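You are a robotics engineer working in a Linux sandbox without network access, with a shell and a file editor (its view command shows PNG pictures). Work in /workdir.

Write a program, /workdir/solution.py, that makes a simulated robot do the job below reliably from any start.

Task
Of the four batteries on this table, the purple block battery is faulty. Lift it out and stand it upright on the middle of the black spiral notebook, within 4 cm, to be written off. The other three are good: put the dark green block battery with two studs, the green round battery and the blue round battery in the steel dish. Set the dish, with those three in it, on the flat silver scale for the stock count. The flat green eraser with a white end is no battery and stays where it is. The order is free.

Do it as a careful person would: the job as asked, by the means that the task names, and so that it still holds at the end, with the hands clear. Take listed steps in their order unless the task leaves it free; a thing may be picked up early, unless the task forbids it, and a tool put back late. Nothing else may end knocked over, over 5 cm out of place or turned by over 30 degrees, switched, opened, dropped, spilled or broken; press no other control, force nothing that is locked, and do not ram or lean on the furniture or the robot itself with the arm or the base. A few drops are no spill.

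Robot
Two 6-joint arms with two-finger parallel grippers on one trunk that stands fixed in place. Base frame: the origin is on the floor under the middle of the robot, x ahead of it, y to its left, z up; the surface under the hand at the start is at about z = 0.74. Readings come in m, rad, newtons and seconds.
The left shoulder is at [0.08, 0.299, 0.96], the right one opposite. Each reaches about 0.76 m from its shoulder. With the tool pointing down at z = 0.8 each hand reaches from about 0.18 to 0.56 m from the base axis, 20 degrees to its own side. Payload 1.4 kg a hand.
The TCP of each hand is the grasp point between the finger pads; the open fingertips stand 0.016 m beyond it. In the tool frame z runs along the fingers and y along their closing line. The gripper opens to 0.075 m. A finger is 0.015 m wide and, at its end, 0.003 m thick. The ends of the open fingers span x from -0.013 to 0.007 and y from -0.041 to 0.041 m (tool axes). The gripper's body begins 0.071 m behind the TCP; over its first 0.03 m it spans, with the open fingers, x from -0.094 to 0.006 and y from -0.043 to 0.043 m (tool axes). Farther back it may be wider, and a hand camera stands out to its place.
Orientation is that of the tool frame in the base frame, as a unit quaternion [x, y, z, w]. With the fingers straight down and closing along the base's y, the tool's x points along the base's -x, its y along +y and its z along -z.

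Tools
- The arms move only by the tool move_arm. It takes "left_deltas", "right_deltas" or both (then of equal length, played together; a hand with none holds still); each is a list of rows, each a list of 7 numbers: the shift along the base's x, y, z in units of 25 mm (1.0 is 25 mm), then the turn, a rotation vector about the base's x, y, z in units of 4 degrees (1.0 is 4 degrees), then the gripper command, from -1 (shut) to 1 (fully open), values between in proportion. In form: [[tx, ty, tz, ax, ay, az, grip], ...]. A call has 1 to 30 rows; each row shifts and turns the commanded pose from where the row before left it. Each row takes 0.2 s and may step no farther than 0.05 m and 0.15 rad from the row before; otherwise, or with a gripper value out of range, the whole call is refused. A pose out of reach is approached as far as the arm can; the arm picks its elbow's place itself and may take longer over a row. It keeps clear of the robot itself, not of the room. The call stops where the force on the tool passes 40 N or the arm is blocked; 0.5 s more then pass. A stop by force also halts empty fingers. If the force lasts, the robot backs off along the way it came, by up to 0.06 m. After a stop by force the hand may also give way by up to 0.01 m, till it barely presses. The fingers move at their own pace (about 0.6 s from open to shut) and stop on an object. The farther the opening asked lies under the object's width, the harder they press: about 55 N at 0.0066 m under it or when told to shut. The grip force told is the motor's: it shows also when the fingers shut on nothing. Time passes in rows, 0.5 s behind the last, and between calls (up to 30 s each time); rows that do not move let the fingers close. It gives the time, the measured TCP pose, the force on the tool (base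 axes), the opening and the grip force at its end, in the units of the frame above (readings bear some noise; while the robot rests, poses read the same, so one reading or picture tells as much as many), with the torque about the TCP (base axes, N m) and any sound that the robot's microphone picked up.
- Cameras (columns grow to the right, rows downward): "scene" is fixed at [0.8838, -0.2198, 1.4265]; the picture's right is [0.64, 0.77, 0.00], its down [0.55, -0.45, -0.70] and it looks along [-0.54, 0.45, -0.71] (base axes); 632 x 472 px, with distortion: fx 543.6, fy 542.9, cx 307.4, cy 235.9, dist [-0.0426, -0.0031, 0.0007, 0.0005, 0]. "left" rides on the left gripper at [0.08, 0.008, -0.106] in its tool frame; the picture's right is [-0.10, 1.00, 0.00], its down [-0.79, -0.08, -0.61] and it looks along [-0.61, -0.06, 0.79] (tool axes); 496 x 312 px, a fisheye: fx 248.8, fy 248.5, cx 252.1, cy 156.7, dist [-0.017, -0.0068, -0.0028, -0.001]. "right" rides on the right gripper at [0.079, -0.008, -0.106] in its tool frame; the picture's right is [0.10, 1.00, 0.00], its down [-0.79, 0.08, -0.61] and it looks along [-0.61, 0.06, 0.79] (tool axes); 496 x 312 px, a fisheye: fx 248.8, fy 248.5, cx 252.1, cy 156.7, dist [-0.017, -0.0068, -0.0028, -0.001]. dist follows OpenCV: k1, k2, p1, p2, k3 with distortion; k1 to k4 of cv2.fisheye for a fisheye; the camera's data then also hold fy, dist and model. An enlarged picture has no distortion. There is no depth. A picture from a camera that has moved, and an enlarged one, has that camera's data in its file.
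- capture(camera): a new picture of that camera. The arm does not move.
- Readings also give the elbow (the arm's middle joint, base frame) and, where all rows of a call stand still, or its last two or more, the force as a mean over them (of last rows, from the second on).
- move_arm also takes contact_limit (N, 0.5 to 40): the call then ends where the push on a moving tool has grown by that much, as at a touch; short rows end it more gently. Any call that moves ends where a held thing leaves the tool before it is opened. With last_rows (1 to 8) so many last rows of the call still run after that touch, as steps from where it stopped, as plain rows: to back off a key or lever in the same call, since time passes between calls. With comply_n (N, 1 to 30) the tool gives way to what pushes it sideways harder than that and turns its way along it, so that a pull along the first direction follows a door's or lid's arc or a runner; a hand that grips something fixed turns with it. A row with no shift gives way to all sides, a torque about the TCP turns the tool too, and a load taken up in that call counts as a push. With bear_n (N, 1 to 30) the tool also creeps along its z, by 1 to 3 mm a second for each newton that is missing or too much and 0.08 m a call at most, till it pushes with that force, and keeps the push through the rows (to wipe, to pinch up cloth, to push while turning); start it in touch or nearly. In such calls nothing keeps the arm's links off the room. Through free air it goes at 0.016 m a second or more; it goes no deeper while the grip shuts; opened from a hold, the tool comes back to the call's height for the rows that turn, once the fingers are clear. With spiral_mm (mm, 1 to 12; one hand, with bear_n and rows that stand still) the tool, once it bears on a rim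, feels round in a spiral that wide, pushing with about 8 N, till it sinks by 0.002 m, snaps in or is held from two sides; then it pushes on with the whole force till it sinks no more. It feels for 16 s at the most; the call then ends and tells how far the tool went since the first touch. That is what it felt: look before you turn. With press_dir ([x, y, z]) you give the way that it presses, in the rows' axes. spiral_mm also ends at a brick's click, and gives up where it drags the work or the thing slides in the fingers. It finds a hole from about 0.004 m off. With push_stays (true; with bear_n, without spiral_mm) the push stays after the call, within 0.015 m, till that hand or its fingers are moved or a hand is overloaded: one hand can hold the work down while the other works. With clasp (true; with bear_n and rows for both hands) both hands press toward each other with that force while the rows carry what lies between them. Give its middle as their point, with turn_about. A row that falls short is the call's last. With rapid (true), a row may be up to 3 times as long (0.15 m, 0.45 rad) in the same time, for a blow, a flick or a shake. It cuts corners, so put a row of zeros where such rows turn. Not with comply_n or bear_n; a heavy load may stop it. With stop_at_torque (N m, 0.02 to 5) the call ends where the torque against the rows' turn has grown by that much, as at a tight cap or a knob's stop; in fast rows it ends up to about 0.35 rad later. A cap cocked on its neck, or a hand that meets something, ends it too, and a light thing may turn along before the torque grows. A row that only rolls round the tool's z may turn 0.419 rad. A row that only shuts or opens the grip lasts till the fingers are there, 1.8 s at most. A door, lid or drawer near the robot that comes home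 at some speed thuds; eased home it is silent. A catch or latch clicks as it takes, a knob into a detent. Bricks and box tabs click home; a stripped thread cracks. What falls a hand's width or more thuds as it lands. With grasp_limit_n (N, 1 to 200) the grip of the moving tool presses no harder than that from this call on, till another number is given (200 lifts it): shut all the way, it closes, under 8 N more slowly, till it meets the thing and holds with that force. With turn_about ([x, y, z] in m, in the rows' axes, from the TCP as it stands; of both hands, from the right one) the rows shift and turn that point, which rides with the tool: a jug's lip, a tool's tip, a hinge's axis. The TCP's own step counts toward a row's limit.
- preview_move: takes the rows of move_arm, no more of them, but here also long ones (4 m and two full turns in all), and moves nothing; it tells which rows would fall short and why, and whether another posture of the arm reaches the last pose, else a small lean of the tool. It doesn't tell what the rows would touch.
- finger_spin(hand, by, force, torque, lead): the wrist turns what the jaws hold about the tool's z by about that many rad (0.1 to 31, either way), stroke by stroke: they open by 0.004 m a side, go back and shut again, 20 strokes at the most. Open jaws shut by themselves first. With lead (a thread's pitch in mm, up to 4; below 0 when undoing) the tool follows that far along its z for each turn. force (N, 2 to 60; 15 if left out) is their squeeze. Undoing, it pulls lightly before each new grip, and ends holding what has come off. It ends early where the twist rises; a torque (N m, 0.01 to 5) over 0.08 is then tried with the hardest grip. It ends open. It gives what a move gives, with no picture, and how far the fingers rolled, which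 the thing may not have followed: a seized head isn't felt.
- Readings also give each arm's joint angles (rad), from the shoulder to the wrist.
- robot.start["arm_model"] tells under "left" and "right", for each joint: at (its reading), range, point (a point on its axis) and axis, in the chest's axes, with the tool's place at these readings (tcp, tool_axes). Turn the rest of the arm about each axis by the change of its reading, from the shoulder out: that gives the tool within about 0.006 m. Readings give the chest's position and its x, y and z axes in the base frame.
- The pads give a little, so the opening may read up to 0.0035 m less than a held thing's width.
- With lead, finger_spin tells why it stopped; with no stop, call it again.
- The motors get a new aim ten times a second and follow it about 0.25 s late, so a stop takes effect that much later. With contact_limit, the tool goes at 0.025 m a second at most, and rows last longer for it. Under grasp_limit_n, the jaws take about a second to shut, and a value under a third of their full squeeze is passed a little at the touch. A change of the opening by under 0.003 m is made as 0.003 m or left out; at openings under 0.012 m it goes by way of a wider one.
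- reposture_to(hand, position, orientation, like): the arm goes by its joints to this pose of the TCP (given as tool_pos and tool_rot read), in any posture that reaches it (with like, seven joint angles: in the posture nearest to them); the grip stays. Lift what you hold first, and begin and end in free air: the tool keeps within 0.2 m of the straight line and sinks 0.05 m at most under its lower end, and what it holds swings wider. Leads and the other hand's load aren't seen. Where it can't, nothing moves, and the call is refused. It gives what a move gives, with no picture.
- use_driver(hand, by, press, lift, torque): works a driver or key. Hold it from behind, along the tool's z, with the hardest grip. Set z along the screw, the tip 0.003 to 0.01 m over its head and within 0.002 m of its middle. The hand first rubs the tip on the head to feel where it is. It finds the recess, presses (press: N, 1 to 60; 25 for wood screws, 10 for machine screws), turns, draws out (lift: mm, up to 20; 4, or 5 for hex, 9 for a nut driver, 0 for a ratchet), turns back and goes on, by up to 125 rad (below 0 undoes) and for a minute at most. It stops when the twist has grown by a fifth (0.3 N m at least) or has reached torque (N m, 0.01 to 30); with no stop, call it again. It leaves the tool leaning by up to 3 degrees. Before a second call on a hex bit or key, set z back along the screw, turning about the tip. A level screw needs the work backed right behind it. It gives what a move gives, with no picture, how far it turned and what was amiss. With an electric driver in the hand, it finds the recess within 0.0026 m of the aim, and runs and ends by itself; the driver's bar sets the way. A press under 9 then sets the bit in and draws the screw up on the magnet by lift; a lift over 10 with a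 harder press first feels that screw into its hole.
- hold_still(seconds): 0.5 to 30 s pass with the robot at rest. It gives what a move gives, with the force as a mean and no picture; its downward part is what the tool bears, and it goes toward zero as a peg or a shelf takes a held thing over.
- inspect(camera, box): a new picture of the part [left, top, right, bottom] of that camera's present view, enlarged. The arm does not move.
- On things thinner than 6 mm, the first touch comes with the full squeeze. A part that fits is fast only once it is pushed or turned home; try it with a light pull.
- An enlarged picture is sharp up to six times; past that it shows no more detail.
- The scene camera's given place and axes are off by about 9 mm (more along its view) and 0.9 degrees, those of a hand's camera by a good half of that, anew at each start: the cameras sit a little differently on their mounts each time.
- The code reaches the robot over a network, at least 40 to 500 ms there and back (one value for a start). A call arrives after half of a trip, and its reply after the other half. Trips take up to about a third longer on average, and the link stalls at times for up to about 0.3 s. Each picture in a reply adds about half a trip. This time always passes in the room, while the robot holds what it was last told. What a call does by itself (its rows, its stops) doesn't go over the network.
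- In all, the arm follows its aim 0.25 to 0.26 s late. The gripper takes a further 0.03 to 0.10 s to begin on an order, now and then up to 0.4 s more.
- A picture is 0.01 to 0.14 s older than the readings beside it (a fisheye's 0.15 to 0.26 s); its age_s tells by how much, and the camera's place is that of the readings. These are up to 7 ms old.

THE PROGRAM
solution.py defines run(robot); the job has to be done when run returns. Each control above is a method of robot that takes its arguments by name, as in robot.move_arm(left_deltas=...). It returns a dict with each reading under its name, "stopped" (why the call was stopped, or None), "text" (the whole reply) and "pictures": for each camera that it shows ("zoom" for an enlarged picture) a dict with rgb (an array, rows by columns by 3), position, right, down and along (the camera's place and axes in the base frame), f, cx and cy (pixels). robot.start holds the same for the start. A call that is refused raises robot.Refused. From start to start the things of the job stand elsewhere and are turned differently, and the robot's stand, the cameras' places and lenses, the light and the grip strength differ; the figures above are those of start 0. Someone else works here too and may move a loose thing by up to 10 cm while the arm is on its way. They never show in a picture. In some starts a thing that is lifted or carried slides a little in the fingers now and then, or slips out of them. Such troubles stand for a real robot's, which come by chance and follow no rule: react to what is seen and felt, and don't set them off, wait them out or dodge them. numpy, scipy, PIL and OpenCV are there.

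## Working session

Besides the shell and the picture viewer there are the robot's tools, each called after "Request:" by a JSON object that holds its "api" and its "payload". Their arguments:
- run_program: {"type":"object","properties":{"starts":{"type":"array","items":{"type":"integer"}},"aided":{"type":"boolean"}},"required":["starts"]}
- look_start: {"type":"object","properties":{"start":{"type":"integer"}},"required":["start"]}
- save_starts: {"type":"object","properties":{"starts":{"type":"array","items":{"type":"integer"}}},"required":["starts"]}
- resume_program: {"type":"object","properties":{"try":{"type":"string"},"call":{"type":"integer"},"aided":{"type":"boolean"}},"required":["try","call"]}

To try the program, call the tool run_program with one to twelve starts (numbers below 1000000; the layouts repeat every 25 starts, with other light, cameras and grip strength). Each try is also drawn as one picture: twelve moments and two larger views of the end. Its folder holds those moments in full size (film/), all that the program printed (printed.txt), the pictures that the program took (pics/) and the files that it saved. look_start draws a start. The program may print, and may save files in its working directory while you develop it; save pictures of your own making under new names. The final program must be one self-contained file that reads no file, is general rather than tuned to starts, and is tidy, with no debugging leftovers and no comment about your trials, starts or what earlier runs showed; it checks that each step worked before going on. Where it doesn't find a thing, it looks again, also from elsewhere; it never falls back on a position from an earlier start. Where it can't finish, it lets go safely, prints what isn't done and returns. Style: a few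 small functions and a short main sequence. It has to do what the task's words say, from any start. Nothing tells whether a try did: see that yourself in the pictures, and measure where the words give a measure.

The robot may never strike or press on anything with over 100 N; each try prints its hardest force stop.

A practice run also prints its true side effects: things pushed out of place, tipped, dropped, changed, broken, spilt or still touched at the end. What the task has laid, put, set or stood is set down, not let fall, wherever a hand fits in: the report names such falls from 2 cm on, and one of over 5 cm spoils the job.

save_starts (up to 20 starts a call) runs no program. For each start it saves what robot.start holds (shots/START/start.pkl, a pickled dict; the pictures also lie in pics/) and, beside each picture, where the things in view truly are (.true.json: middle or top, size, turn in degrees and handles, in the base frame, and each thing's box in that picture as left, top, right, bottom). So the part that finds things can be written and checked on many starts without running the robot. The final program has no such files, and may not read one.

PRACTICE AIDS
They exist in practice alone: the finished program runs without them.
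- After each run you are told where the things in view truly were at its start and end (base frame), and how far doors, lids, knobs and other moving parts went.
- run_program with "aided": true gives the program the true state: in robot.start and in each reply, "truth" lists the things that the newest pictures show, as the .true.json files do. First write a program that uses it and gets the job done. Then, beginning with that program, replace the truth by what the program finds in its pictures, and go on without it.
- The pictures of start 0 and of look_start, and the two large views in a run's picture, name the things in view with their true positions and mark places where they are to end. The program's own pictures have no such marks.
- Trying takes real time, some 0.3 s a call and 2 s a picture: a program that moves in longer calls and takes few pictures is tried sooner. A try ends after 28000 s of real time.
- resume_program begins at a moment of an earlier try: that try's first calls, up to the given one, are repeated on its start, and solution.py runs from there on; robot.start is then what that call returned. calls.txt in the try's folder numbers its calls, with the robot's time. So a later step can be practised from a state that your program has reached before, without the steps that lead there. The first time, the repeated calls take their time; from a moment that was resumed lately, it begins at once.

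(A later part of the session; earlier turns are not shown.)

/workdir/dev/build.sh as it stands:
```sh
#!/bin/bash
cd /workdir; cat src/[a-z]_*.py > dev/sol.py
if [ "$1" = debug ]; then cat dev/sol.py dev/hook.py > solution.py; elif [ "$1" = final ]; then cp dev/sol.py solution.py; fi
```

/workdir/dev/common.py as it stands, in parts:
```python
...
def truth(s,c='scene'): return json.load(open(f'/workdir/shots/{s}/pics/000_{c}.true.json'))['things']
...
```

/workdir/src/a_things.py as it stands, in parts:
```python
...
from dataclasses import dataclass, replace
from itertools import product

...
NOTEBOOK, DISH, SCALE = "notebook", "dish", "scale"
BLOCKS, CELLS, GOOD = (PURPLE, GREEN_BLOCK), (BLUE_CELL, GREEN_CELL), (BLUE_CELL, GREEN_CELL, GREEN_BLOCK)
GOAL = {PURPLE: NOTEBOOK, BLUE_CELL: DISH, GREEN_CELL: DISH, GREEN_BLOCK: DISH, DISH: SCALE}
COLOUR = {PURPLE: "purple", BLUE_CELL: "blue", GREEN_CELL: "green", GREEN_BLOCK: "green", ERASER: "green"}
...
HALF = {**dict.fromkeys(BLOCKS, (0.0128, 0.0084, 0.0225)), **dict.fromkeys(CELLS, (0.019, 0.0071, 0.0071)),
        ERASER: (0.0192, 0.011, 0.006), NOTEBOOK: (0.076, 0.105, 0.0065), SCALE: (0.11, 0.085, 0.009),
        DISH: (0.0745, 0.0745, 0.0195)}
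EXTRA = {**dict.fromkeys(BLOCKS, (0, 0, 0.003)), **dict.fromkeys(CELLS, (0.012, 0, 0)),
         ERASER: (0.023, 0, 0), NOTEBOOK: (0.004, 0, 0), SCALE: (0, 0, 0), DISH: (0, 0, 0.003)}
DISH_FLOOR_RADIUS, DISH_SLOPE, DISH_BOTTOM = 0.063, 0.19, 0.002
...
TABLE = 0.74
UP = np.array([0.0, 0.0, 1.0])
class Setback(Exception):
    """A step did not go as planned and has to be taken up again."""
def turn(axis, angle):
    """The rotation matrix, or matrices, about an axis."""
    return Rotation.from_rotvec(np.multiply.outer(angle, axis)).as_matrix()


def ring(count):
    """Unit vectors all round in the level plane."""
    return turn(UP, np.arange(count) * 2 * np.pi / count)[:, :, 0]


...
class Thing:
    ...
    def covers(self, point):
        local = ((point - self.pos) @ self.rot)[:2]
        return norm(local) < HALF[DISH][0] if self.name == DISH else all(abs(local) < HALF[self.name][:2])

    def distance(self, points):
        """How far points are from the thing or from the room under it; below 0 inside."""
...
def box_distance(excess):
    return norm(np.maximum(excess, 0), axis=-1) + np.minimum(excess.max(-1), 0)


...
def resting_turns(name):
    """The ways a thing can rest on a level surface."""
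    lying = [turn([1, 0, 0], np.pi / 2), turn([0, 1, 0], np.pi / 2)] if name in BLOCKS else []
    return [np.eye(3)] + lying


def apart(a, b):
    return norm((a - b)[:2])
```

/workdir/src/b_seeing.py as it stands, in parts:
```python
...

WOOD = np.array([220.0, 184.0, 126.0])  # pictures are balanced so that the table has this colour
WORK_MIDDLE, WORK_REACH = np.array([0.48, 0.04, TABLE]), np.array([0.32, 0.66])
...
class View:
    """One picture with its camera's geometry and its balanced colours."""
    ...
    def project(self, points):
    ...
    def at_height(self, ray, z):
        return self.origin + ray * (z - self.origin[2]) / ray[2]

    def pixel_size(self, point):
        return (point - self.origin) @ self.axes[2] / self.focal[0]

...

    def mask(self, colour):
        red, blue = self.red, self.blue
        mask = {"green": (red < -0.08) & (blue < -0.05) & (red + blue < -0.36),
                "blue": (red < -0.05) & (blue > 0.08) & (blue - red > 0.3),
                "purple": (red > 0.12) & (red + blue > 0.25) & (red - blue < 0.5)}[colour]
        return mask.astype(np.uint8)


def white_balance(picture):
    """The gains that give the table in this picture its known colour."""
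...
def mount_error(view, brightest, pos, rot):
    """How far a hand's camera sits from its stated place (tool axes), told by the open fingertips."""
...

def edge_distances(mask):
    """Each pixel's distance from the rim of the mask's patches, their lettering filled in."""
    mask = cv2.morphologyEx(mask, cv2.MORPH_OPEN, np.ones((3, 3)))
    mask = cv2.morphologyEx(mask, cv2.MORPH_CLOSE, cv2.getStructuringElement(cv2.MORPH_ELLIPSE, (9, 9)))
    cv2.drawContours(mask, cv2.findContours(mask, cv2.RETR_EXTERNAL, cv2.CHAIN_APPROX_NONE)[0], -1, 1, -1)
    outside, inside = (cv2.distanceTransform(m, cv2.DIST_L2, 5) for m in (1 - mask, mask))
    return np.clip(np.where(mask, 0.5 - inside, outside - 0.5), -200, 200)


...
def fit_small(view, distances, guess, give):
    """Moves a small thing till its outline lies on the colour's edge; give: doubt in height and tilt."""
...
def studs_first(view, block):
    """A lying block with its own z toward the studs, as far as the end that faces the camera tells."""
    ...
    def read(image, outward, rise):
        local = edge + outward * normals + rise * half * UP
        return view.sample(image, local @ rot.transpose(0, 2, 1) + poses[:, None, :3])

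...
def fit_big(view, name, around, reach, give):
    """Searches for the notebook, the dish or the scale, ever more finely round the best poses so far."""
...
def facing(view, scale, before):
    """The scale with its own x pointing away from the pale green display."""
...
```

```bash
cd /workdir; cat > src/c_planning.py <<'E'
# ---------------------------------------------------------------- planning

HANDS, OPEN, RELEASE = ("left", "right"), 0.075, 0.014
UPPER_ARM, FOREARM, WRIST_TO_TCP = 0.264, 0.2523, np.array([0.044, 0.0, 0.1663])
DOWN = np.diag([-1.0, 1.0, -1.0])
TOO_COSTLY = 14


@dataclass
class Hold:
    """Where a hand grips a thing, in the thing's own axes, with its width there and the opening to come with."""
    hand: str
    pos: np.ndarray
    rot: np.ndarray
    width: float
    gap: float
    cost: float

    def at(self, pos, rot):
        return pos + rot @ self.pos, rot @ self.rot


def slack(shoulder, pos, rot):
    """How far the arm stays from its limits at these tool poses, in rad; below 0 out of reach."""
    x, y, z = np.moveaxis(pos - rot @ WRIST_TO_TCP - shoulder, -1, 0)
    local = turn(UP, -np.arctan2(y, x)) @ rot
    pitch = np.arctan2(local[..., 0, 2], local[..., 2, 2]) % (2 * np.pi)
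    cos, sin = np.cos(pitch), np.sin(pitch)
    roll = np.arctan2(*(local[..., 0, k] * cos - local[..., 2, k] * sin for k in (1, 0)))
    out, up = np.hypot(x, y) - 0.02 - 0.074 * sin, z - 0.074 * cos
    span = np.hypot(out, up)
    bend = np.arccos(np.clip((span ** 2 - UPPER_ARM ** 2 - FOREARM ** 2) / (2 * UPPER_ARM * FOREARM), -1, 1))
    upper = np.arctan2(out, up) - np.arctan2(FOREARM * np.sin(bend), UPPER_ARM + FOREARM * np.cos(bend))
    return np.min([10 * (UPPER_ARM + FOREARM - 0.005 - span), 2.6 - bend, 1.53 - abs(pitch - upper - bend - 0.24),
                   2.0 - abs(roll), 1.3 - abs(np.arcsin(local[..., 1, 2])), 10 * (np.hypot(x, y) - 0.15)], 0)


def hand_shape(gap):
    """Points on the two wedge-shaped fingers, the gripper's body and its camera, in the tool's axes."""
    z = np.linspace(0.016, -0.054, 11)
    back = np.interp(-z, [-0.016, 0.04, 0.054], [-0.007, -0.057, -0.094])
    outer = gap / 2 + np.interp(-z, [-0.016, 0.008, 0.048], [0.003, 0.0065, 0.024])
    fingers = [np.c_[x, side * outer, z] for x in (back, back / 2, 0 * z + 0.007) for side in (-1, 1)]
    body = product(np.linspace(-0.094, 0.006, 5), np.linspace(-0.05, 0.05, 5), [-0.066])
    camera = product((0.07, 0.095), (-0.02, 0.0, 0.02), (-0.101, -0.125))
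    return np.vstack([*fingers, *body, *camera])


def body_shape(thing):
    """Points on a thing, in its own axes."""
    if thing.name == DISH:
        return np.vstack([ring(24) * thing.bulk + rise * UP * HALF[DISH] for rise in (-1, 1)])
    return np.array(list(product(np.linspace(-1, 1, 5), (-1, 1), (-1, 0, 1)))) * thing.bulk


def placed(shape, pos, rot):
    return shape @ np.swapaxes(rot, -1, -2) + pos[..., None, :]


def room(things, points, floor=TABLE):
    """The least distance of each set of points from the things that rise above a floor, and from the trunk."""
    gaps = [thing.distance(points) for thing in things if thing.top > floor + 0.004]
    trunk = box_distance(np.stack([points[..., 0] - 0.155, points[..., 2] - 0.86], -1))
    return np.min([trunk, *gaps], (0, -1))


def worry(margin, scale):
    return 5 * np.exp(np.minimum(-margin / scale, 5))


def pose_cost(shoulder, pos, rot, gap, things, floor):
    """How awkward tool poses are: near the arm's limits, near other things, or leaning."""
    reach = np.minimum(slack(shoulder, pos, rot), slack(shoulder, pos + 0.07 * UP, rot))
    shape = hand_shape(gap)
    points = placed(shape, pos, rot)
    free = np.minimum(room(things, points, floor), points[..., shape[:, 2] < -0.03, 2].min(-1) - floor)
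    lean = np.arccos(np.clip(-rot[..., 2, 2], -1, 1))
    return np.where(reach > 0, worry(reach, 0.1), np.inf) + worry(free, 0.006) + (lean / 0.55) ** 2


def pinches(thing):
    """Each (point, closing line, way down, width, cost) at which a thing can be pinched."""
    if thing.name == DISH:
        down_wall = [-(UP + DISH_SLOPE * out) / np.hypot(1, DISH_SLOPE) for out in ring(20)]
        return [(thing.pos + out * (HALF[DISH][0] - 0.001) + UP * HALF[DISH] + 0.016 * down,
                 np.cross(np.cross(down, out), down) / norm(np.cross(down, out)), down, 0.002, 0)
                for out, down in zip(ring(20), down_wall)]
    lying_block = thing.name in BLOCKS and abs(thing.rot[2, 2]) < 0.5
    point, widths = thing.pos + 0.008 * lying_block * thing.rot[:, 2], 2 * np.array(HALF[thing.name]) + EXTRA[thing.name]
    return [(point, thing.rot[:, k], -UP, widths[k], 3 if widths[k] > 0.03 else 0.4 * (widths[k] > 0.02))
            for k in range(3) if abs(thing.rot[2, k]) < 0.5]


def holds(thing, hands):
    """All the holds on a thing: either way round, at several leans about the closing line, wide or narrow."""
    leans = np.radians([-12, 0, 12, 24, 35] if thing.name == DISH else [-30, -15, 0, 15, 30, 45])
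    for (point, across, down, width, cost), flip, lean in product(pinches(thing), (1, -1), leans):
        rot = np.c_[np.cross(across, down) * flip, across * flip, down] @ turn([0, 1, 0], -lean)
        pos = point - 0.008 * rot[:, 2]
        if thing.name != DISH:
            tips = thing.bottom + (0.002 if is_low(thing) else 0.018)
            pos[2] = tips - 0.016 * rot[2, 2] + 0.007 * abs(rot[2, 0])
        for hand, (margin, pinched) in product(hands, ((0.032, 0), (0.022, 0.5), (0.013, 1.5))):
            yield Hold(hand, (pos - thing.pos) @ thing.rot, thing.rot.T @ rot, width, min(width + margin, OPEN),
                       cost + pinched)


def is_low(thing):
    return thing.top - thing.bottom < 0.035


def spots(thing, goal):
    """Places, turns and their costs for a thing on its goal, or on the bare table if the goal is None."""
    upright = goal is not None and goal.name == NOTEBOOK
    rots = turn(UP, np.arange(24) * np.pi / 12) @ (np.eye(3) if upright else thing.rot)
    if goal is None:
        floors = np.array(list(product(np.linspace(0.26, 0.5, 7), np.linspace(-0.36, 0.36, 13), [TABLE])))
        costs, rots = 3 * norm((floors - thing.pos)[:, :2], axis=1), rots[::3]
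    elif goal.name == DISH:
        floors = goal.middle + np.vstack([0 * UP, 0.014 * ring(6), 0.027 * ring(12), 0.038 * ring(12)])
        costs = np.repeat([0.8, 0.5, 0, 0], [1, 6, 12, 12])
    else:
        floors, costs = goal.middle + np.vstack([0 * UP, 0.01 * ring(8)]), np.repeat([0, 1.5], [1, 8])
    places = floors + UP * (abs(rots[0, 2]) @ HALF[thing.name])
    return np.repeat(places, len(rots), 0), np.tile(rots, (len(places), 1, 1)), np.repeat(costs, len(rots))


def way(shoulder, start, end, step):
    """Poses that lead round the shoulder, keep a load level and never turn the wrist through its stop."""
    def polar(pos, rot):
        heading = np.arctan2(*(pos - shoulder)[1::-1])
        twist = (np.arctan2(-rot[0, 1], rot[1, 1]) - heading + np.pi) % (2 * np.pi) - np.pi
        return np.array([apart(pos, shoulder), heading, pos[2], heading + twist]), turn(UP, -heading - twist) @ rot

    (first, tilt), (last, last_tilt) = polar(*start), polar(*end)
    swing, change = Rotation.from_matrix(last_tilt @ tilt.T).as_rotvec(), abs(last - first)
    length = max(norm(change[:3] * [1, max(first[0], last[0]), 1]), (change[3] + norm(swing)) / 3.4)
    shares = np.linspace(0, 1, int(length / step) + 2)
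    radius, heading, height, yaw = (first + np.outer(shares, last - first)).T
    places = np.c_[shoulder[:2] + radius[:, None] * turn(UP, heading)[:, :2, 0], height]
    return places, turn(UP, yaw) @ turn(swing, shares) @ tilt


def contents(things):
    """The names of the small things that are in the dish."""
    return [name for name in COLOUR if name in things and DISH in things and things[DISH].covers(things[name].pos)]


def others(things, name):
    """All things but this one and what rides in it."""
    riding = contents(things) if name == DISH else []
    return [thing for thing in things.values() if thing.name not in (name, *riding)]


def plans(arms, things, name, goal, options, held=False):
    """The feasible (hold, thing on its spot) pairs, the easiest first."""
    thing, around = things[name], others(things, name)
    places, rots, costs = spots(thing, goal)
    floor = goal.surface if goal else TABLE
    load = placed(body_shape(thing), places, rots)
    costs = costs + worry(room(around, load, floor) - (0 if goal else 0.025), 0.005)
    places, rots, costs = (values[costs < TOO_COSTLY] for values in (places, rots, costs))

    def grip_cost(hold):
        pos, rot = hold.at(thing.pos, thing.rot)
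        near = [other for other in things.values() if other is not thing]
        twist = 0.3 * Rotation.from_matrix(rot @ arms.pose(hold.hand)[1].T).magnitude()
        twist *= apart(pos, arms.pose(hold.hand)[0]) < 0.05
        return hold.cost + twist + pose_cost(arms.shoulder(hold.hand), pos, rot, hold.gap, near, thing.bottom)

    ranked, best = [], TOO_COSTLY
    for first, hold in sorted(((0 if held else grip_cost(hold), hold) for hold in options), key=lambda pair: pair[0]):
        if first > best or not len(costs):
            break
        totals = first + costs + pose_cost(arms.shoulder(hold.hand), *hold.at(places, rots), hold.width + RELEASE,
                                           around, floor)
        ranked += [(totals[k], hold, k) for k in np.flatnonzero(totals < TOO_COSTLY)]
        best = min(best, totals.min() + 0.5)
    for _, hold, k in sorted(ranked, key=lambda entry: entry[0]):
        shoulder = arms.shoulder(hold.hand)
        path = way(shoulder, hold.at(thing.pos, thing.rot), hold.at(places[k], rots[k]), 0.04)
        if slack(shoulder, np.maximum(path[0], [-1, -1, TABLE + 0.09]), path[1]).min() > 0:
            yield hold, Thing(name, places[k], rots[k])


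def choose(arms, things, name, hands=HANDS):
    """(hold, spot, goal) for a thing: straight to its goal, else to a place on the table from where that works."""
    goal = things[GOAL[name]]
    for hold, spot in plans(arms, things, name, goal, holds(things[name], hands)):
        return hold, spot, goal
    for hold, spot in islice(plans(arms, things, name, None, holds(things[name], hands)), 0, 400, 5):
        later = moved(things, spot)
        if next(plans(arms, later, name, goal, holds(spot, HANDS)), None):
            return hold, spot, None
    raise Setback(f"there is no safe way to take the {name} to the {goal.name}")


def moved(things, thing):
    """The map with a thing in a new pose; what is in the dish goes along."""
    before, result = things[thing.name], {**things, thing.name: thing}
    spin = thing.rot @ before.rot.T
    for name in contents(things) if thing.name == DISH else []:
        result[name] = Thing(name, thing.pos + spin @ (things[name].pos - before.pos), spin @ things[name].rot)
    return result


E
cat > src/d_arms.py <<'E'
# ---------------------------------------------------------------- moving

class Arms:
    """Both arms, commanded in the map's frame, which lies by `offset` from the frame of their readings."""

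    def __init__(self, robot):
        self.robot, self.readings, self.offset = robot, robot.start, np.zeros(3)
        self.opening = dict.fromkeys(HANDS, OPEN)

    def pose(self, hand):
        rot = Rotation.from_quat(self.readings[hand + "_tool_rot"]).as_matrix()
        return self.readings[hand + "_tool_pos"] + self.offset, rot

    def gap(self, hand):
        return self.readings[hand + "_finger_gap"]

    def shoulder(self, hand):
        x, y, _ = self.robot.start["arm_model"][hand]["point"][0]
        return self.robot.start["chest position"] + self.offset + [x, y, 0]

    def follow(self, hand, places, rots, **options):
        """Goes through the poses, a row each. Tells why it stopped, if it did."""
        pos, rot = self.pose(hand)
        spins = Rotation.from_matrix(rots @ np.transpose([rot, *rots[:-1]], (0, 2, 1))).as_rotvec(degrees=True)
        grips = np.full(len(places), 2 * self.opening[hand] / OPEN - 1)
        rows = np.c_[np.diff([pos, *places], axis=0) / 0.025, spins / 4, grips]
        for part in np.array_split(rows, (len(rows) + 29) // 30):
            self.readings = self.robot.move_arm(**{hand + "_deltas": part.tolist()}, **options)
            if self.readings["stopped"]:
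                return self.readings["stopped"]
        return None

    def go(self, hand, places, rots):
        stopped = self.follow(hand, places, rots)
        if stopped:
            raise Setback(f"the {hand} arm was stopped: {stopped}")

    def settle(self, hand, pos, rot, within=0.002):
        """Goes straight to a pose nearby, and makes up for what the soft joints fall short."""
        for attempt in range(5):
            now, facing_now = self.pose(hand)
            if attempt and apart(now, pos) < within and abs(now[2] - pos[2]) < 2 * within:
                break
            places, rots = way(self.shoulder(hand), (now, facing_now), (pos, rot), 0.015)
            self.go(hand, places[1:], rots[1:])

    def set_fingers(self, hand, opening):
        pos, rot = self.pose(hand)
        self.opening[hand] = opening
        self.go(hand, [pos] * 2, np.array([rot] * 2))

    def rise(self, hand, height):
        pos, rot = self.pose(hand)
        count = int(max(height - pos[2], 0) / 0.015) + 1
        return np.linspace(pos, [*pos[:2], max(height, pos[2])], count + 1)[1:], np.array([rot] * count)

    def travel(self, hand, pos, rot, things, load=None):
        """Goes up and across to above a pose, just high enough to clear the things. load: its points in tool axes."""
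        shape = hand_shape(max(self.opening[hand], self.gap(hand)))
        shape, step, least = (shape, 0.04, 0.075) if load is None else (np.vstack([shape, load]), 0.018, 0.02)
        places, rots = way(self.shoulder(hand), self.pose(hand), (pos, rot), step)
        for height in np.arange(TABLE, TABLE + 0.2, 0.004):
            places[:, 2] = np.maximum(places[:, 2], height)
            points = placed(shape, places, rots)
            if points[..., 2].min() > TABLE + least and room(things, points).min() > 0.022:
                break
        up, level = self.rise(hand, places[0, 2])
        self.go(hand, np.vstack([up, places]), np.vstack([level, rots]))
        return places[-1]

    def park(self, things):
        """Swings both hands aside, out of the scene camera's sight lines."""
        for hand, heading in zip(HANDS, (1.65, -1.65)):
            pos, rot = self.shoulder(hand) + turn(UP, heading) @ [0.26, 0, -0.02], turn(UP, heading) @ DOWN
            if norm(self.pose(hand)[0] - pos) > 0.06:
                self.travel(hand, pos, rot, things)

    def lower(self, hand, height):
        """Sinks gently to a height, or till a second push meets the same resistance. Tells whether it touched."""
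        for limit in (6, 8, 8, 10, 10):
            pos, rot = self.pose(hand)
            count = int(abs(pos[2] - height) / 0.004) + 1
            places = np.linspace(pos, [*pos[:2], height], count + 1)[1:]
            if not self.follow(hand, places, np.array([rot] * count), contact_limit=limit):
                return False
            if limit > 6 and pos[2] - self.pose(hand)[0][2] < 0.0025:
                break
        return True


E
cat > src/e_finding.py <<'E'
# ---------------------------------------------------------------- finding

BIG = (NOTEBOOK, SCALE, DISH)
SCENE_GIVE, HAND_GIVE = (0.001, 0.002), (0.008, 0.035)  # doubt in height (m) and in tilt (rad)


def floor_at(things, point):
    """The height of the topmost surface at a place."""
    return max([TABLE] + [things[name].surface for name in BIG if name in things and things[name].covers(point)])


def patches(view, colour):
    """Where over the table the picture shows patches of a colour that are about a battery's size."""
    mask = cv2.morphologyEx(view.mask(colour), cv2.MORPH_CLOSE, np.ones((3, 3)))
    _, _, stats, centres = cv2.connectedComponentsWithStats(mask)
    for area, centre in zip(stats[1:, 4], centres[1:]):
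        ray = view.ray(centre)
        place = view.at_height(ray, TABLE + 0.015)
        if ray[2] < 0 and all(abs(place - WORK_MIDDLE)[:2] < WORK_REACH):
            if 4e-5 < area * view.pixel_size(place) ** 2 < 4e-3:
                yield place


def readings_of(view, colour, place, things, give):
    """How well each small thing of this colour, resting any way, explains the patch at a place."""
    distances, ray = edge_distances(view.mask(colour), 0.003 / view.pixel_size(place)), place - view.origin
    for name in (name for name in COLOUR if COLOUR[name] == colour):
        for rest, yaw in product(resting_turns(name), np.arange(4) * np.pi / 4):
            height = abs(rest[2]) @ HALF[name]
            pos = view.at_height(ray, floor_at(things, view.at_height(ray, TABLE + 0.01 + height)) + height)
            yield fit_small(view, distances, Thing(name, pos, turn(UP, yaw) @ rest), give)


class Eyes:
    """The three cameras; all that they find is given in the map's frame."""

    def __init__(self, robot, arms):
        self.robot, self.arms, pictures = robot, arms, robot.start["pictures"]
        self.gains = {camera: white_balance(picture) for camera, picture in pictures.items()}
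        self.brightest = {hand: pictures[hand]["rgb"].max(2) for hand in HANDS}
        self.mount = {hand: np.zeros(3) for hand in HANDS}

    def view_of(self, camera, picture):
        shift = self.arms.offset + self.arms.pose(camera)[1] @ self.mount[camera] if camera in HANDS else 0
        return View(picture, self.gains[camera], shift)

    def capture(self, camera):
        picture = self.robot.capture(camera=camera)["pictures"][camera]
        if camera in HANDS and self.arms.gap(camera) > OPEN - 0.002:
            self.brightest[camera] = np.maximum(self.brightest[camera], picture["rgb"].max(2))
            error = mount_error(View(picture, 1, self.arms.offset), self.brightest[camera], *self.arms.pose(camera))
            self.mount[camera] = self.mount[camera] if error is None else error
        return self.view_of(camera, picture)

    def enlarge(self, camera, view, place, radius):
        half = np.minimum(radius / view.pixel_size(place) * view.size / view.size[1], view.size / 2)
        middle = np.clip(view.project(place), half, view.size - half)
        box = np.r_[middle - half, middle + half].astype(int).tolist()
        return self.view_of(camera, self.robot.inspect(camera=camera, box=box)["pictures"]["zoom"])

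    def small_things(self, camera, view, things):
        """The batteries and the eraser that a picture shows; the scene's patches are enlarged first."""
        fits, zooms, found = [], [], {}
        for colour in ("green", "blue", "purple"):
            for place in patches(view, colour):
                if camera in HANDS:
                    fits += readings_of(view, colour, place, things, HAND_GIVE)
                    continue
                if not any(zoom.shows(place, 0.035) for zoom in zooms):
                    zooms.append(self.enlarge(camera, view, place, 0.08))
                zoom = next((zoom for zoom in zooms if zoom.shows(place, 0.035)), zooms[-1])
                fits += (studs_first(zoom, fit) for fit in readings_of(zoom, colour, place, things, SCENE_GIVE))
        for fit in sorted(fits, key=lambda fit: -fit.match):
            if fit.match > 0.55 and all(apart(fit.pos, thing.pos) > 0.013 for thing in found.values()):
                found.setdefault(fit.name, fit)
        return found

    def big_things(self, camera, view, known, found):
        """Adds the notebook, the scale and the dish to what is found, as far as a picture shows them."""
        give = HAND_GIVE if camera in HANDS else SCENE_GIVE
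        for name in (name for name in BIG if name not in found):
            fits = [fit_big(view, name, WORK_MIDDLE + UP * HALF[name], WORK_REACH, give)]
            if name == DISH and SCALE in found:
                fits.append(fit_big(view, name, found[SCALE].middle + UP * HALF[name], (0.08, 0.08), give))
            best = max(fits, key=lambda fit: fit.match)
            if best.match > 0.3:
                found[name] = facing(view, best, known.get(name)) if name == SCALE else best


E
cat > src/f_job.py <<'E'
# ---------------------------------------------------------------- the job

LOOKOUTS = [(hand, side * heading) for heading in (-0.5, 0.3, -1.0) for hand, side in zip(HANDS, (1, -1))]


class Bench:
    """The robot at its table, with the map of the things on it."""

    def __init__(self, robot):
        self.arms = Arms(robot)
        self.eyes = Eyes(robot, self.arms)
        self.things = {}
        self.held = None

    def cameras(self):
        """Gets the cameras ready, one after the other: the scene's, then the hands' from several lookouts."""
        self.arms.park(self.things.values())
        yield "scene"
        for hand, heading in LOOKOUTS:
            pos = self.arms.shoulder(hand) + turn(UP, heading) @ [0.27, 0, 0.02]
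            self.arms.travel(hand, pos, turn(UP, heading) @ DOWN, self.things.values())
            yield hand
            self.arms.park(self.things.values())

    def survey(self):
        """Maps the table anew. What was seen in the dish, and is not seen outside, is still behind its wall."""
        found = {}
        for camera in self.cameras():
            view = self.eyes.capture(camera)
            self.eyes.big_things(camera, view, self.things, found)
            found = {**self.eyes.small_things(camera, view, found), **found}
            if DISH in found and DISH in self.things:
                carried = moved(self.things, replace(found[DISH], rot=self.things[DISH].rot))
                found.update({name: carried[name] for name in contents(self.things)
                              if name not in found or name in contents(found)})
            if all(name in found for name in (*GOAL, *BIG)):
                break
        self.things = found

    def sight(self, hand, name):
        """The thing as the hand's camera sees it."""
        view = self.eyes.capture(hand)
        seen = self.eyes.small_things(hand, view, self.things)
        if name in BIG:
            view.hide(self.hand_outlines(hand))
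            seen[name] = fit_big(view, name, self.things[name].pos, (0.12, 0.12), HAND_GIVE)
            if name == DISH:
                seen[name].rot = self.things[name].rot
        if name not in seen or seen[name].match < 0.2:
            raise Setback(f"the {hand} hand's camera does not show the {name}")
        return seen

    def hand_outlines(self, hand):
        """The points of each finger, and of a held battery, in the map."""
        shape = hand_shape(self.arms.gap(hand))[:66]
        parts = [np.vstack([half, half * [1, 0, 1] + [0, side * self.arms.gap(hand) / 2, 0]])
                 for side in (-1, 1) for half in [shape[shape[:, 1] * side > 0]]]
        parts += [shape[shape[:, 2] < -0.045]] + ([self.load()] if self.held else [])
        return [placed(part, *self.arms.pose(hand)) for part in parts]

    def load(self):
        """The held thing's points in the tool's axes."""
        name, hold = self.held
        return (body_shape(self.things[name]) - hold.pos) @ hold.rot

    def line_up(self, hand, name):
        """Corrects the arms' offset by the hand's view of a thing; a great surprise is checked by a new survey."""
        seen, expected = self.sight(hand, name), self.things[name]
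        surprise = expected.pos - seen[name].pos
        if norm(surprise[:2]) > 0.025:
            self.survey()
            if name in self.things and apart(self.things[name].pos, expected.pos) < 0.01:
                self.arms.offset = self.arms.offset + surprise
            raise Setback(f"the {name} is {norm(surprise[:2]) * 100:.0f} cm from where it was expected")
        self.arms.offset = self.arms.offset + surprise
        self.things.update({other: replace(thing, pos=thing.pos + surprise) for other, thing in seen.items()
                            if other == name or thing.match > 0.7})

    def look_closely(self, hand, name):
        """Corrects the offset once more, by an enlarged picture from just above a battery."""
        thing = self.things[name]
        zoom = self.eyes.enlarge(hand, self.eyes.capture(hand), thing.pos, 0.04)
        distances = edge_distances(zoom.mask(COLOUR[name]), 0.003 / zoom.pixel_size(thing.pos))
        seen = fit_small(zoom, distances, thing, HAND_GIVE)
        if seen.match < 0.45 or apart(seen.pos, thing.pos) > 0.015:
            raise Setback(f"the {name} is not between the fingers")
        self.arms.offset = self.arms.offset + thing.pos - seen.pos
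        self.things[name] = replace(seen, pos=thing.pos)

    def pick(self, name):
        """Grips a thing. Gives its spot and its goal, which is None if it has to go by way of the table."""
        arms = self.arms
        hold, _, _ = choose(arms, self.things, name)
        hand, thing = hold.hand, self.things[name]
        arms.opening[hand] = OPEN
        arms.travel(hand, *hold.at(thing.pos, thing.rot), self.things.values())
        self.line_up(hand, name)
        hold, spot, goal = choose(arms, self.things, name, [hand])
        thing = self.things[name]
        pos, rot = hold.at(thing.pos, thing.rot)
        arms.opening[hand] = hold.gap
        if apart(pos, arms.pose(hand)[0]) > 0.03 or (rot.T @ arms.pose(hand)[1]).trace() < 2.9:
            arms.travel(hand, pos, rot, self.things.values())
            self.line_up(hand, name)
        arms.settle(hand, np.append(pos[:2], arms.pose(hand)[0][2]), rot, 0.004)
        arms.lower(hand, thing.top + 0.026)
        if name != DISH:
            self.look_closely(hand, name)
        else:
            self.line_up(hand, name)
        pos, rot = hold.at(self.things[name].pos, self.things[name].rot)
        arms.settle(hand, np.append(pos[:2], arms.pose(hand)[0][2]), rot)
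        arms.lower(hand, pos[2] - (0.02 if is_low(thing) else 0))
        if arms.pose(hand)[0][2] > pos[2] + 0.008:
            raise Setback(f"the fingers met something above the {name}")
        self.held = name, hold
        arms.set_fingers(hand, 0)
        if not -0.005 < arms.gap(hand) - hold.width < 0.006:
            raise Setback(f"the fingers did not close on the {name}")
        return spot, goal

    def carry(self, spot):
        """Takes the held thing to above a spot."""
        name, hold = self.held
        pos, rot = hold.at(spot.pos, spot.rot)
        above = self.arms.travel(hold.hand, pos, rot, others(self.things, name), self.load())
        self.arms.settle(hold.hand, above, rot, 0.003)
        self.things = moved(self.things, replace(spot, pos=spot.pos + (above - pos)))
        if self.arms.gap(hold.hand) < hold.width - 0.005:
            raise Setback(f"the {name} has slipped from the fingers")

    def aim(self, goal):
        """Looks at the goal once more, and gives the held thing's spot on it."""
        name, hold = self.held
        if goal.name != SCALE:
            seen = self.sight(hold.hand, goal.name)[goal.name]
            held = self.things.pop(name)
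            self.things = {**moved(self.things, replace(seen, pos=np.append(seen.pos[:2], goal.pos[2]))), name: held}
        for _, spot in plans(self.arms, self.things, name, self.things[goal.name], [hold], held=True):
            return spot
        raise Setback(f"there is no room for the {name} on the {goal.name}")

    def set_down(self, spot):
        """Lowers the held thing till it is borne, and lets go."""
        name, hold = self.held
        height = hold.at(spot.pos, spot.rot)[0][2]
        touched = self.arms.lower(hold.hand, height - 0.035)
        if not touched or self.arms.pose(hold.hand)[0][2] > height + 0.022:
            raise Setback(f"the {name} did not come to rest at the right height")
        self.things = moved(self.things, spot)
        self.release()

    def release(self):
        (_, hold), self.held = self.held, None
        self.arms.set_fingers(hold.hand, min(self.arms.gap(hold.hand) + RELEASE + 0.003, OPEN))
        self.arms.go(hold.hand, *self.arms.rise(hold.hand, TABLE + 0.11))

    def transfer(self, name):
        spot, goal = self.pick(name)
        hand = self.held[1].hand
        self.carry(spot)
        if goal:
            spot = self.aim(goal)
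            self.carry(spot)
        self.set_down(spot)
        if goal and goal.name == DISH:
            self.arms.set_fingers(hand, OPEN)
            seen = self.eyes.small_things(hand, self.eyes.capture(hand), self.things)
            self.things.update({other: thing for other, thing in seen.items() if goal.covers(thing.pos)})

    def let_go(self):
        if self.held:
            self.release()


def is_done(things, name):
    if name not in things or GOAL[name] not in things:
        return False
    thing, goal = things[name], things[GOAL[name]]
    if goal.name == DISH:
        return name in contents(things)
    return thing.rot[2, 2] > 0.9 and apart(thing.pos, goal.middle) < 0.025


def run(robot):
    bench, tries = Bench(robot), dict.fromkeys(GOAL, 0)
    while True:
        bench.survey()
        left = [name for name in GOAL if not is_done(bench.things, name)]
        ready = [name for name in left if {name, GOAL[name]} <= bench.things.keys() and tries[name] < 3]
        if not ready:
            break
        tries[ready[0]] += 1
        try:
            bench.transfer(ready[0])
        except Setback as setback:
            print("Setback:", setback)
            bench.let_go()
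    print("Not done: " + ", ".join(left) if left else "The job is done.")
E
python3 - <<'E'
import re
p='/workdir/src/a_things.py'; s=open(p).read()
s=s.replace("from itertools import product","from itertools import islice, product"); open(p,'w').write(s)
p='/workdir/src/b_seeing.py'; s=open(p).read()
s=s.replace('''    def mask(self, colour):''','''    def shows(self, point, margin):
        pixel, margin = self.project(point), margin / self.pixel_size(point)
        return all(pixel > margin) and all(pixel < self.size - margin)

    def hide(self, bodies):
        """Blanks out convex bodies, each given by its points."""
        hidden = np.zeros(self.red.shape, np.uint8)
        for points in bodies:
            cv2.fillConvexPoly(hidden, cv2.convexHull(self.project(points).astype(np.int32)), 1)
        self.red[cv2.dilate(hidden, np.ones((11, 11))) > 0] = np.nan

    def mask(self, colour):''')
s=s.replace('''def edge_distances(mask):
    """Each pixel's distance from the rim of the mask's patches, their lettering filled in."""
    mask = cv2.morphologyEx(mask, cv2.MORPH_OPEN, np.ones((3, 3)))
    mask = cv2.morphologyEx(mask, cv2.MORPH_CLOSE, cv2.getStructuringElement(cv2.MORPH_ELLIPSE, (9, 9)))
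''','''def edge_distances(mask, bridge):
    """Each pixel's distance from the rim of the mask's patches, their lettering filled in up to `bridge` pixels."""
    disc = cv2.getStructuringElement(cv2.MORPH_ELLIPSE, (int(np.clip(bridge, 3, 31)) | 1,) * 2)
    mask = cv2.morphologyEx(cv2.morphologyEx(mask, cv2.MORPH_OPEN, np.ones((3, 3))), cv2.MORPH_CLOSE, disc)
''')
open(p,'w').write(s)
E
cat > dev/hook.py <<'E'


# ================================================================ development hook
import pickle, time, traceback
_run, LOG = run, []
np.set_printoptions(precision=4, suppress=True, linewidth=200)


def _desc(t):
    tilt = '' if abs(t.rot[2, 2]) > .9 else ' LYING z=%s' % t.rot[:, 2].round(1)
    return '%s %s yaw %.0f m %.2f%s' % (t.name, t.pos.round(4), np.degrees(np.arctan2(t.rot[1, 0], t.rot[0, 0])), t.match, tilt)


class _Spy:
    def __init__(s, robot):
        s.r, s.start, s.Refused, s.n = robot, robot.start, robot.Refused, 0

    def __getattr__(s, name):
        def call(**k):
            r = getattr(s.r, name)(**k); s.n += 1
            LOG.append((name, k, {a: b for a, b in r.items() if a != 'pictures'}, {c: {a: b for a, b in p.items() if a != 'rgb'} for c, p in (r.get('pictures') or {}).items()}))
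            if name == 'move_arm':
                h = 'left' if 'left_deltas' in k else 'right'; d = np.array(k[h + '_deltas'])
                print('  #%d %s n=%d d=%s g=%.2f %s-> t=%.1f %s F%s gap %.4f %s %s' % (s.n, h[0], len(d), (d[:, :3].sum(0) * 25).round(1), d[-1, 6], k.get('contact_limit', ''), r['clock'], r[h + '_tool_pos'], r[h + '_force'], r[h + '_finger_gap'], r['stopped'] or '', 'OUT OF REACH' if 'out of reach' in r['text'] else ''))
            else:
                print('  #%d %s %s' % (s.n, name, k))
            return r
        return call


def _wrap(cls, name, after):
    f = getattr(cls, name)
    def g(self, *a, **k):
        r = f(self, *a, **k); after(self, r, *a); return r
    setattr(cls, name, g)


def _show(title, things):
    print(title); [print('     ', _desc(t)) for t in things.values()]


_wrap(Bench, 'survey', lambda b, r: _show('SURVEY offset %s' % b.arms.offset, b.things))
_wrap(Bench, 'line_up', lambda b, r, h, n: print('LINE UP', _desc(b.things[n]), 'offset', b.arms.offset, 'mount', b.eyes.mount[h]))
_wrap(Bench, 'look_closely', lambda b, r, h, n: print('CLOSE', _desc(b.things[n]), 'offset', b.arms.offset))
_wrap(Bench, 'aim', lambda b, r, g: print('AIM', _desc(b.things[g.name]), 'was', g.pos, '->', _desc(r)))
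_wrap(Eyes, 'small_things', lambda e, r, c, *a: _show('  seen by ' + c, r))
_choose = choose


def choose(arms, things, name, hands=HANDS):
    t0 = time.process_time(); hold, spot, goal = _choose(arms, things, name, hands); t = things[name]
    pos, rot = hold.at(t.pos, t.rot); p2, r2 = hold.at(spot.pos, spot.rot)
    print('PLAN', name, hold.hand, 'pos', pos, 'z', rot[:, 2].round(2), 'y', rot[:, 1].round(2), 'gap %.3f' % hold.gap, '->', p2, 'y', r2[:, 1].round(2), goal and goal.name, '%.1fs' % (time.process_time() - t0))
    return hold, spot, goal


def run(robot):
    t0 = time.time()
    try:
        _run(_Spy(robot))
    except Exception:
        print(traceback.format_exc())
    print('real time %.0f s, cpu %.0f s' % (time.time() - t0, time.process_time()))
    pickle.dump(LOG, open('log.pkl', 'wb'))
E
bash dev/build.sh debug; wc -l dev/sol.py
cat > dev/t_plan.py <<'E'
from common import *
import sol as S, time, sys
np.set_printoptions(precision=3,suppress=True,linewidth=200)
NM={'notebook':S.NOTEBOOK,'bench scale':S.SCALE,'steel parts dish':S.DISH,'purple nine volt battery':S.PURPLE,'green nine volt battery':S.GREEN_BLOCK,'eraser':S.ERASER}
def true_things(T):
    out={}; cells=list(S.CELLS)
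    for t in T:
        n=cells.pop() if t['name']=='aa battery' else NM.get(t['name'])
        if n:
            yaw=0 if n==S.SCALE else np.radians(t['yaw']); p=np.array(t['centre']); p[2]=S.TABLE+S.HALF[n][2]
            out[n]=S.Thing(n,p,S.turn(S.UP,yaw))
    return out
class R: pass
if __name__=='__main__':
  for s in range(int(sys.argv[1]),int(sys.argv[2])):
    r=R(); r.start=load(s); arms=S.Arms(r); th=true_things(truth(s)); line=f'{s:2d}'
    for n in S.GOAL:
        t0=time.time()
        try: hold,spot,goal=S.choose(arms,th,n)
        except S.Setback as e: line+=' | FAIL '+n; continue
        t=th[n]; pos,rot=hold.at(t.pos,t.rot); p2,r2=hold.at(spot.pos,spot.rot); sh=arms.shoulder(hold.hand)
        rm=S.room([o for o in th.values() if o is not t],S.placed(S.hand_shape(hold.gap),pos,rot))
        rm2=S.room(S.others(th,n),S.placed(S.hand_shape(hold.width+.014),p2,r2),spot.bottom)
        line+=f' | {hold.hand[0]}{"" if goal else " RELAY"} ln{np.degrees(np.arccos(-rot[2,2])):2.0f} w{hold.width*1e3:.0f}+{(hold.gap-hold.width)*1e3:.0f} sl{S.slack(sh,pos,rot):.2f}/{S.slack(sh,p2,r2):.2f} rm{rm*1e3:.0f}/{rm2*1e3:.0f} {time.time()-t0:.1f}s'
        th=S.moved(th,spot)
    print(line,flush=True)
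E
cd dev; python3 t_plan.py 0 25
```

```text
898 dev/sol.py
 0 | l ln 0 w17+32 sl0.67/0.39 rm19/152 0.2s | l ln15 w14+22 sl0.86/0.33 rm9/25 0.7s | l ln15 w14+32 sl0.71/0.30 rm46/3 1.6s | l ln15 w17+32 sl0.76/0.34 rm70/8 1.5s | l ln11 w2+22 sl0.71/0.62 rm10/250 0.7s
 1 | l ln 0 w17+32 sl0.54/0.58 rm48/202 0.2s | l ln45 w14+32 sl0.69/0.45 rm21/20 1.7s | l ln45 w14+32 sl0.65/0.40 rm14/2 1.9s | r ln30 w17+32 sl0.29/0.51 rm24/8 1.8s | r ln26 w2+32 sl0.50/0.96 rm14/306 1.0s
 2 | l ln15 w17+32 sl0.80/0.94 rm22/164 0.1s | r ln15 w14+32 sl0.49/0.48 rm37/24 1.4s | r ln15 w14+32 sl1.07/0.48 rm43/3 2.6s | r ln15 w17+32 sl0.54/0.27 rm15/12 1.3s | r ln16 w2+32 sl0.66/0.89 rm13/208 0.7s
 3 | r ln15 w17+32 sl0.69/0.17 rm10/117 0.2s | r ln 0 w14+32 sl0.80/0.48 rm27/22 0.4s | r ln15 w14+32 sl0.50/0.92 rm49/3 3.0s | r ln15 w26+32 sl0.43/0.40 rm62/13 1.5s | r ln11 w2+32 sl0.84/0.79 rm22/259 0.7s
 4 | l ln 0 w17+32 sl0.50/0.37 rm31/111 0.3s | r ln30 w50+25 sl0.33/0.38 rm26/16 2.7s | r ln30 w14+32 sl0.84/0.31 rm49/7 2.3s | r ln30 w17+32 sl0.22/0.64 rm12/7 1.2s | r ln11 w2+32 sl0.55/0.77 rm13/262 0.7s
 5 | l ln 0 w17+32 sl0.39/0.45 rm55/147 0.1s | l ln 0 w14+32 sl0.83/0.59 rm26/22 0.6s | l ln15 w14+32 sl0.80/1.02 rm15/3 1.2s | l lnnan w17+32 sl0.73/0.60 rm51/13 1.0s | l ln11 w2+32 sl0.76/0.42 rm10/230 0.7s
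 6 | l ln 0 w17+32 sl0.58/0.60 rm28/168 0.1s | l ln30 w50+25 sl0.90/0.42 rm16/13 2.2s | l ln30 w14+32 sl0.50/0.23 rm62/1 2.4s | l ln45 w17+32 sl0.46/0.61 rm49/14 2.2s | r ln16 w2+32 sl0.23/0.89 rm19/213 0.8s
 7 | l lnnan w17+32 sl0.50/0.64 rm21/179 0.1s | l ln 0 w14+32 sl0.70/0.37 rm27/21 0.8s | l ln15 w14+32 sl0.35/0.43 rm50/3 2.0s | l ln 0 w17+32 sl0.80/0.32 rm17/15 1.1s | r ln11 w2+32 sl0.42/0.88 rm12/199 0.7s
 8 | l ln15 w17+32 sl0.66/0.60 rm50/135 0.1s | l ln15 w14+32 sl0.54/0.24 rm14/3 0.7s | l ln15 w14+32 sl0.79/0.55 rm50/3 1.8s | l ln15 w17+32 sl0.80/0.13 rm38/10 1.4s | l ln16 w2+32 sl0.46/0.55 rm30/181 0.7s
 9 | l ln15 w26+32 sl0.42/0.97 rm30/117 0.3s | r ln15 w14+32 sl0.27/0.48 rm36/25 1.0s | r ln15 w14+32 sl0.74/0.45 rm27/3 2.5s | r ln15 w17+32 sl0.57/0.19 rm13/15 1.1s | r ln16 w2+32 sl0.73/1.06 rm16/234 0.8s
10 | l ln 0 w17+32 sl0.62/0.80 rm25/136 0.2s | r ln 0 w14+32 sl0.47/0.38 rm21/13 0.4s | r ln30 w14+32 sl0.67/0.50 rm44/10 2.2s | r ln15 w26+32 sl0.47/0.80 rm50/12 1.0s | r ln11 w2+32 sl0.60/0.80 rm18/259 0.8s
11 | l ln 0 w17+32 sl0.27/0.48 rm15/143 0.3s | r lnnan w14+32 sl0.49/0.76 rm23/22 0.2s | r ln 0 w14+32 sl0.86/0.74 rm43/2 3.1s | r ln 0 w17+32 sl0.20/0.80 rm32/16 0.6s | r ln11 w2+32 sl0.79/0.95 rm20/200 0.7s
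12 | l ln 0 w17+32 sl0.74/0.63 rm39/147 0.2s | l ln45 w50+25 sl1.10/0.18 rm7/4 3.2s | FAIL green round battery | l ln45 w26+32 sl0.54/0.44 rm69/8 3.1s | l RELAY ln36 w2+32 sl0.30/0.73 rm13/42 2.6s
13 | l ln15 w17+32 sl0.51/0.68 rm32/109 0.1s | l ln 0 w14+32 sl0.88/0.59 rm28/22 0.5s | l ln 0 w14+32 sl0.57/0.52 rm20/2 1.0s | l ln 0 w17+32 sl0.86/0.75 rm34/15 1.2s | l ln11 w2+32 sl0.75/0.70 rm31/199 0.8s
14 | l ln15 w17+32 sl0.62/0.22 rm46/147 0.4s | l ln30 w14+32 sl1.18/0.48 rm23/18 1.6s | l ln30 w14+32 sl0.88/0.38 rm36/11 1.2s | r ln30 w26+32 sl0.35/0.74 rm57/5 2.5s | r ln26 w2+32 sl0.42/1.06 rm20/225 1.1s
15 | l ln 0 w17+32 sl0.78/0.80 rm22/155 0.1s | l ln30 w14+32 sl0.11/0.58 rm15/28 1.3s | r ln15 w14+32 sl1.08/0.53 rm57/3 2.6s | l ln15 w26+32 sl0.51/0.43 rm14/12 1.2s | r ln11 w2+22 sl0.57/0.91 rm8/203 0.9s
16 | l ln 0 w17+32 sl0.63/0.66 rm20/85 0.1s | r ln 0 w14+13 sl0.24/0.54 rm9/22 0.8s | r ln15 w14+32 sl0.47/0.66 rm22/-0 1.2s | r ln 0 w17+32 sl0.46/0.75 rm19/16 0.4s | r ln11 w2+32 sl0.91/0.70 rm23/118 0.7s
17 | l ln15 w17+32 sl0.58/0.91 rm27/148 0.2s | r ln15 w14+32 sl0.40/0.10 rm22/4 0.8s | r ln30 w14+32 sl0.79/0.40 rm15/13 2.9s | r ln15 w26+32 sl0.45/0.28 rm22/11 2.3s | r ln16 w2+32 sl0.60/0.96 rm14/181 0.7s
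18 | l ln 0 w17+32 sl0.75/0.66 rm26/211 0.2s | r ln30 w14+32 sl0.26/0.45 rm18/26 1.0s | r ln30 w14+32 sl0.85/0.55 rm51/7 1.4s | r ln30 w17+32 sl0.57/0.56 rm28/7 2.1s | r ln11 w2+32 sl0.59/0.89 rm26/183 0.7s
19 | l ln 0 w17+32 sl0.79/0.68 rm16/147 0.1s | r ln30 w14+22 sl0.30/0.44 rm12/17 1.8s | r ln30 w14+32 sl0.83/0.41 rm34/9 1.5s | l ln30 w26+32 sl0.62/0.30 rm21/10 2.9s | r ln11 w2+32 sl0.64/0.79 rm17/163 0.8s
20 | l ln 0 w17+32 sl0.84/0.62 rm21/91 0.1s | l ln30 w14+32 sl0.97/0.58 rm11/29 1.2s | l ln15 w14+32 sl0.76/0.35 rm54/3 2.3s | l ln30 w17+32 sl0.90/0.45 rm30/9 3.1s | r ln16 w2+32 sl0.51/1.05 rm17/231 0.7s
21 | l ln 0 w17+32 sl0.53/0.78 rm35/167 0.2s | r ln15 w14+32 sl0.29/0.52 rm27/25 0.6s | r ln15 w14+32 sl0.44/0.50 rm29/2 2.4s | r ln 0 w17+32 sl0.87/0.15 rm48/12 1.5s | r ln16 w2+32 sl0.61/0.92 rm14/181 0.8s
22 | r ln45 w17+32 sl0.45/0.44 rm29/131 0.4s | r ln15 w14+32 sl0.64/0.69 rm11/21 0.5s | r ln15 w14+32 sl0.39/0.55 rm65/10 0.8s | r lnnan w26+32 sl0.79/0.43 rm45/9 1.0s | r ln11 w2+32 sl0.91/0.68 rm14/259 0.7s
23 | l ln 0 w26+32 sl0.90/0.41 rm40/118 0.3s | r ln15 w14+32 sl0.55/0.31 rm17/17 1.5s | r ln30 w14+32 sl0.65/0.44 rm47/4 2.7s | r ln30 w17+32 sl0.88/0.62 rm75/7 1.6s | r ln16 w2+32 sl0.63/0.94 rm14/247 0.7s
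24 | l ln 0 w17+32 sl0.62/0.47 rm60/182 0.2s | r ln30 w14+32 sl0.39/0.42 rm9/17 2.2s | l ln45 w50+25 sl0.59/0.33 rm59/10 2.4s | r ln30 w17+32 sl0.44/0.41 rm30/4 1.5s | r ln11 w2+32 sl0.61/0.94 rm20/256 0.8s/workdir/dev/t_plan.py:24: RuntimeWarning: invalid value encountered in arccos
  line+=f' | {hold.hand[0]}{"" if goal else " RELAY"} ln{np.degrees(np.arccos(-rot[2,2])):2.0f} w{hold.width*1e3:.0f}+{(hold.gap-hold.width)*1e3:.0f} sl{S.slack(sh,pos,rot):.2f}/{S.slack(sh,p2,r2):.2f} rm{rm*1e3:.0f}/{rm2*1e3:.0f} {time.time()-t0:.1f}s'
```

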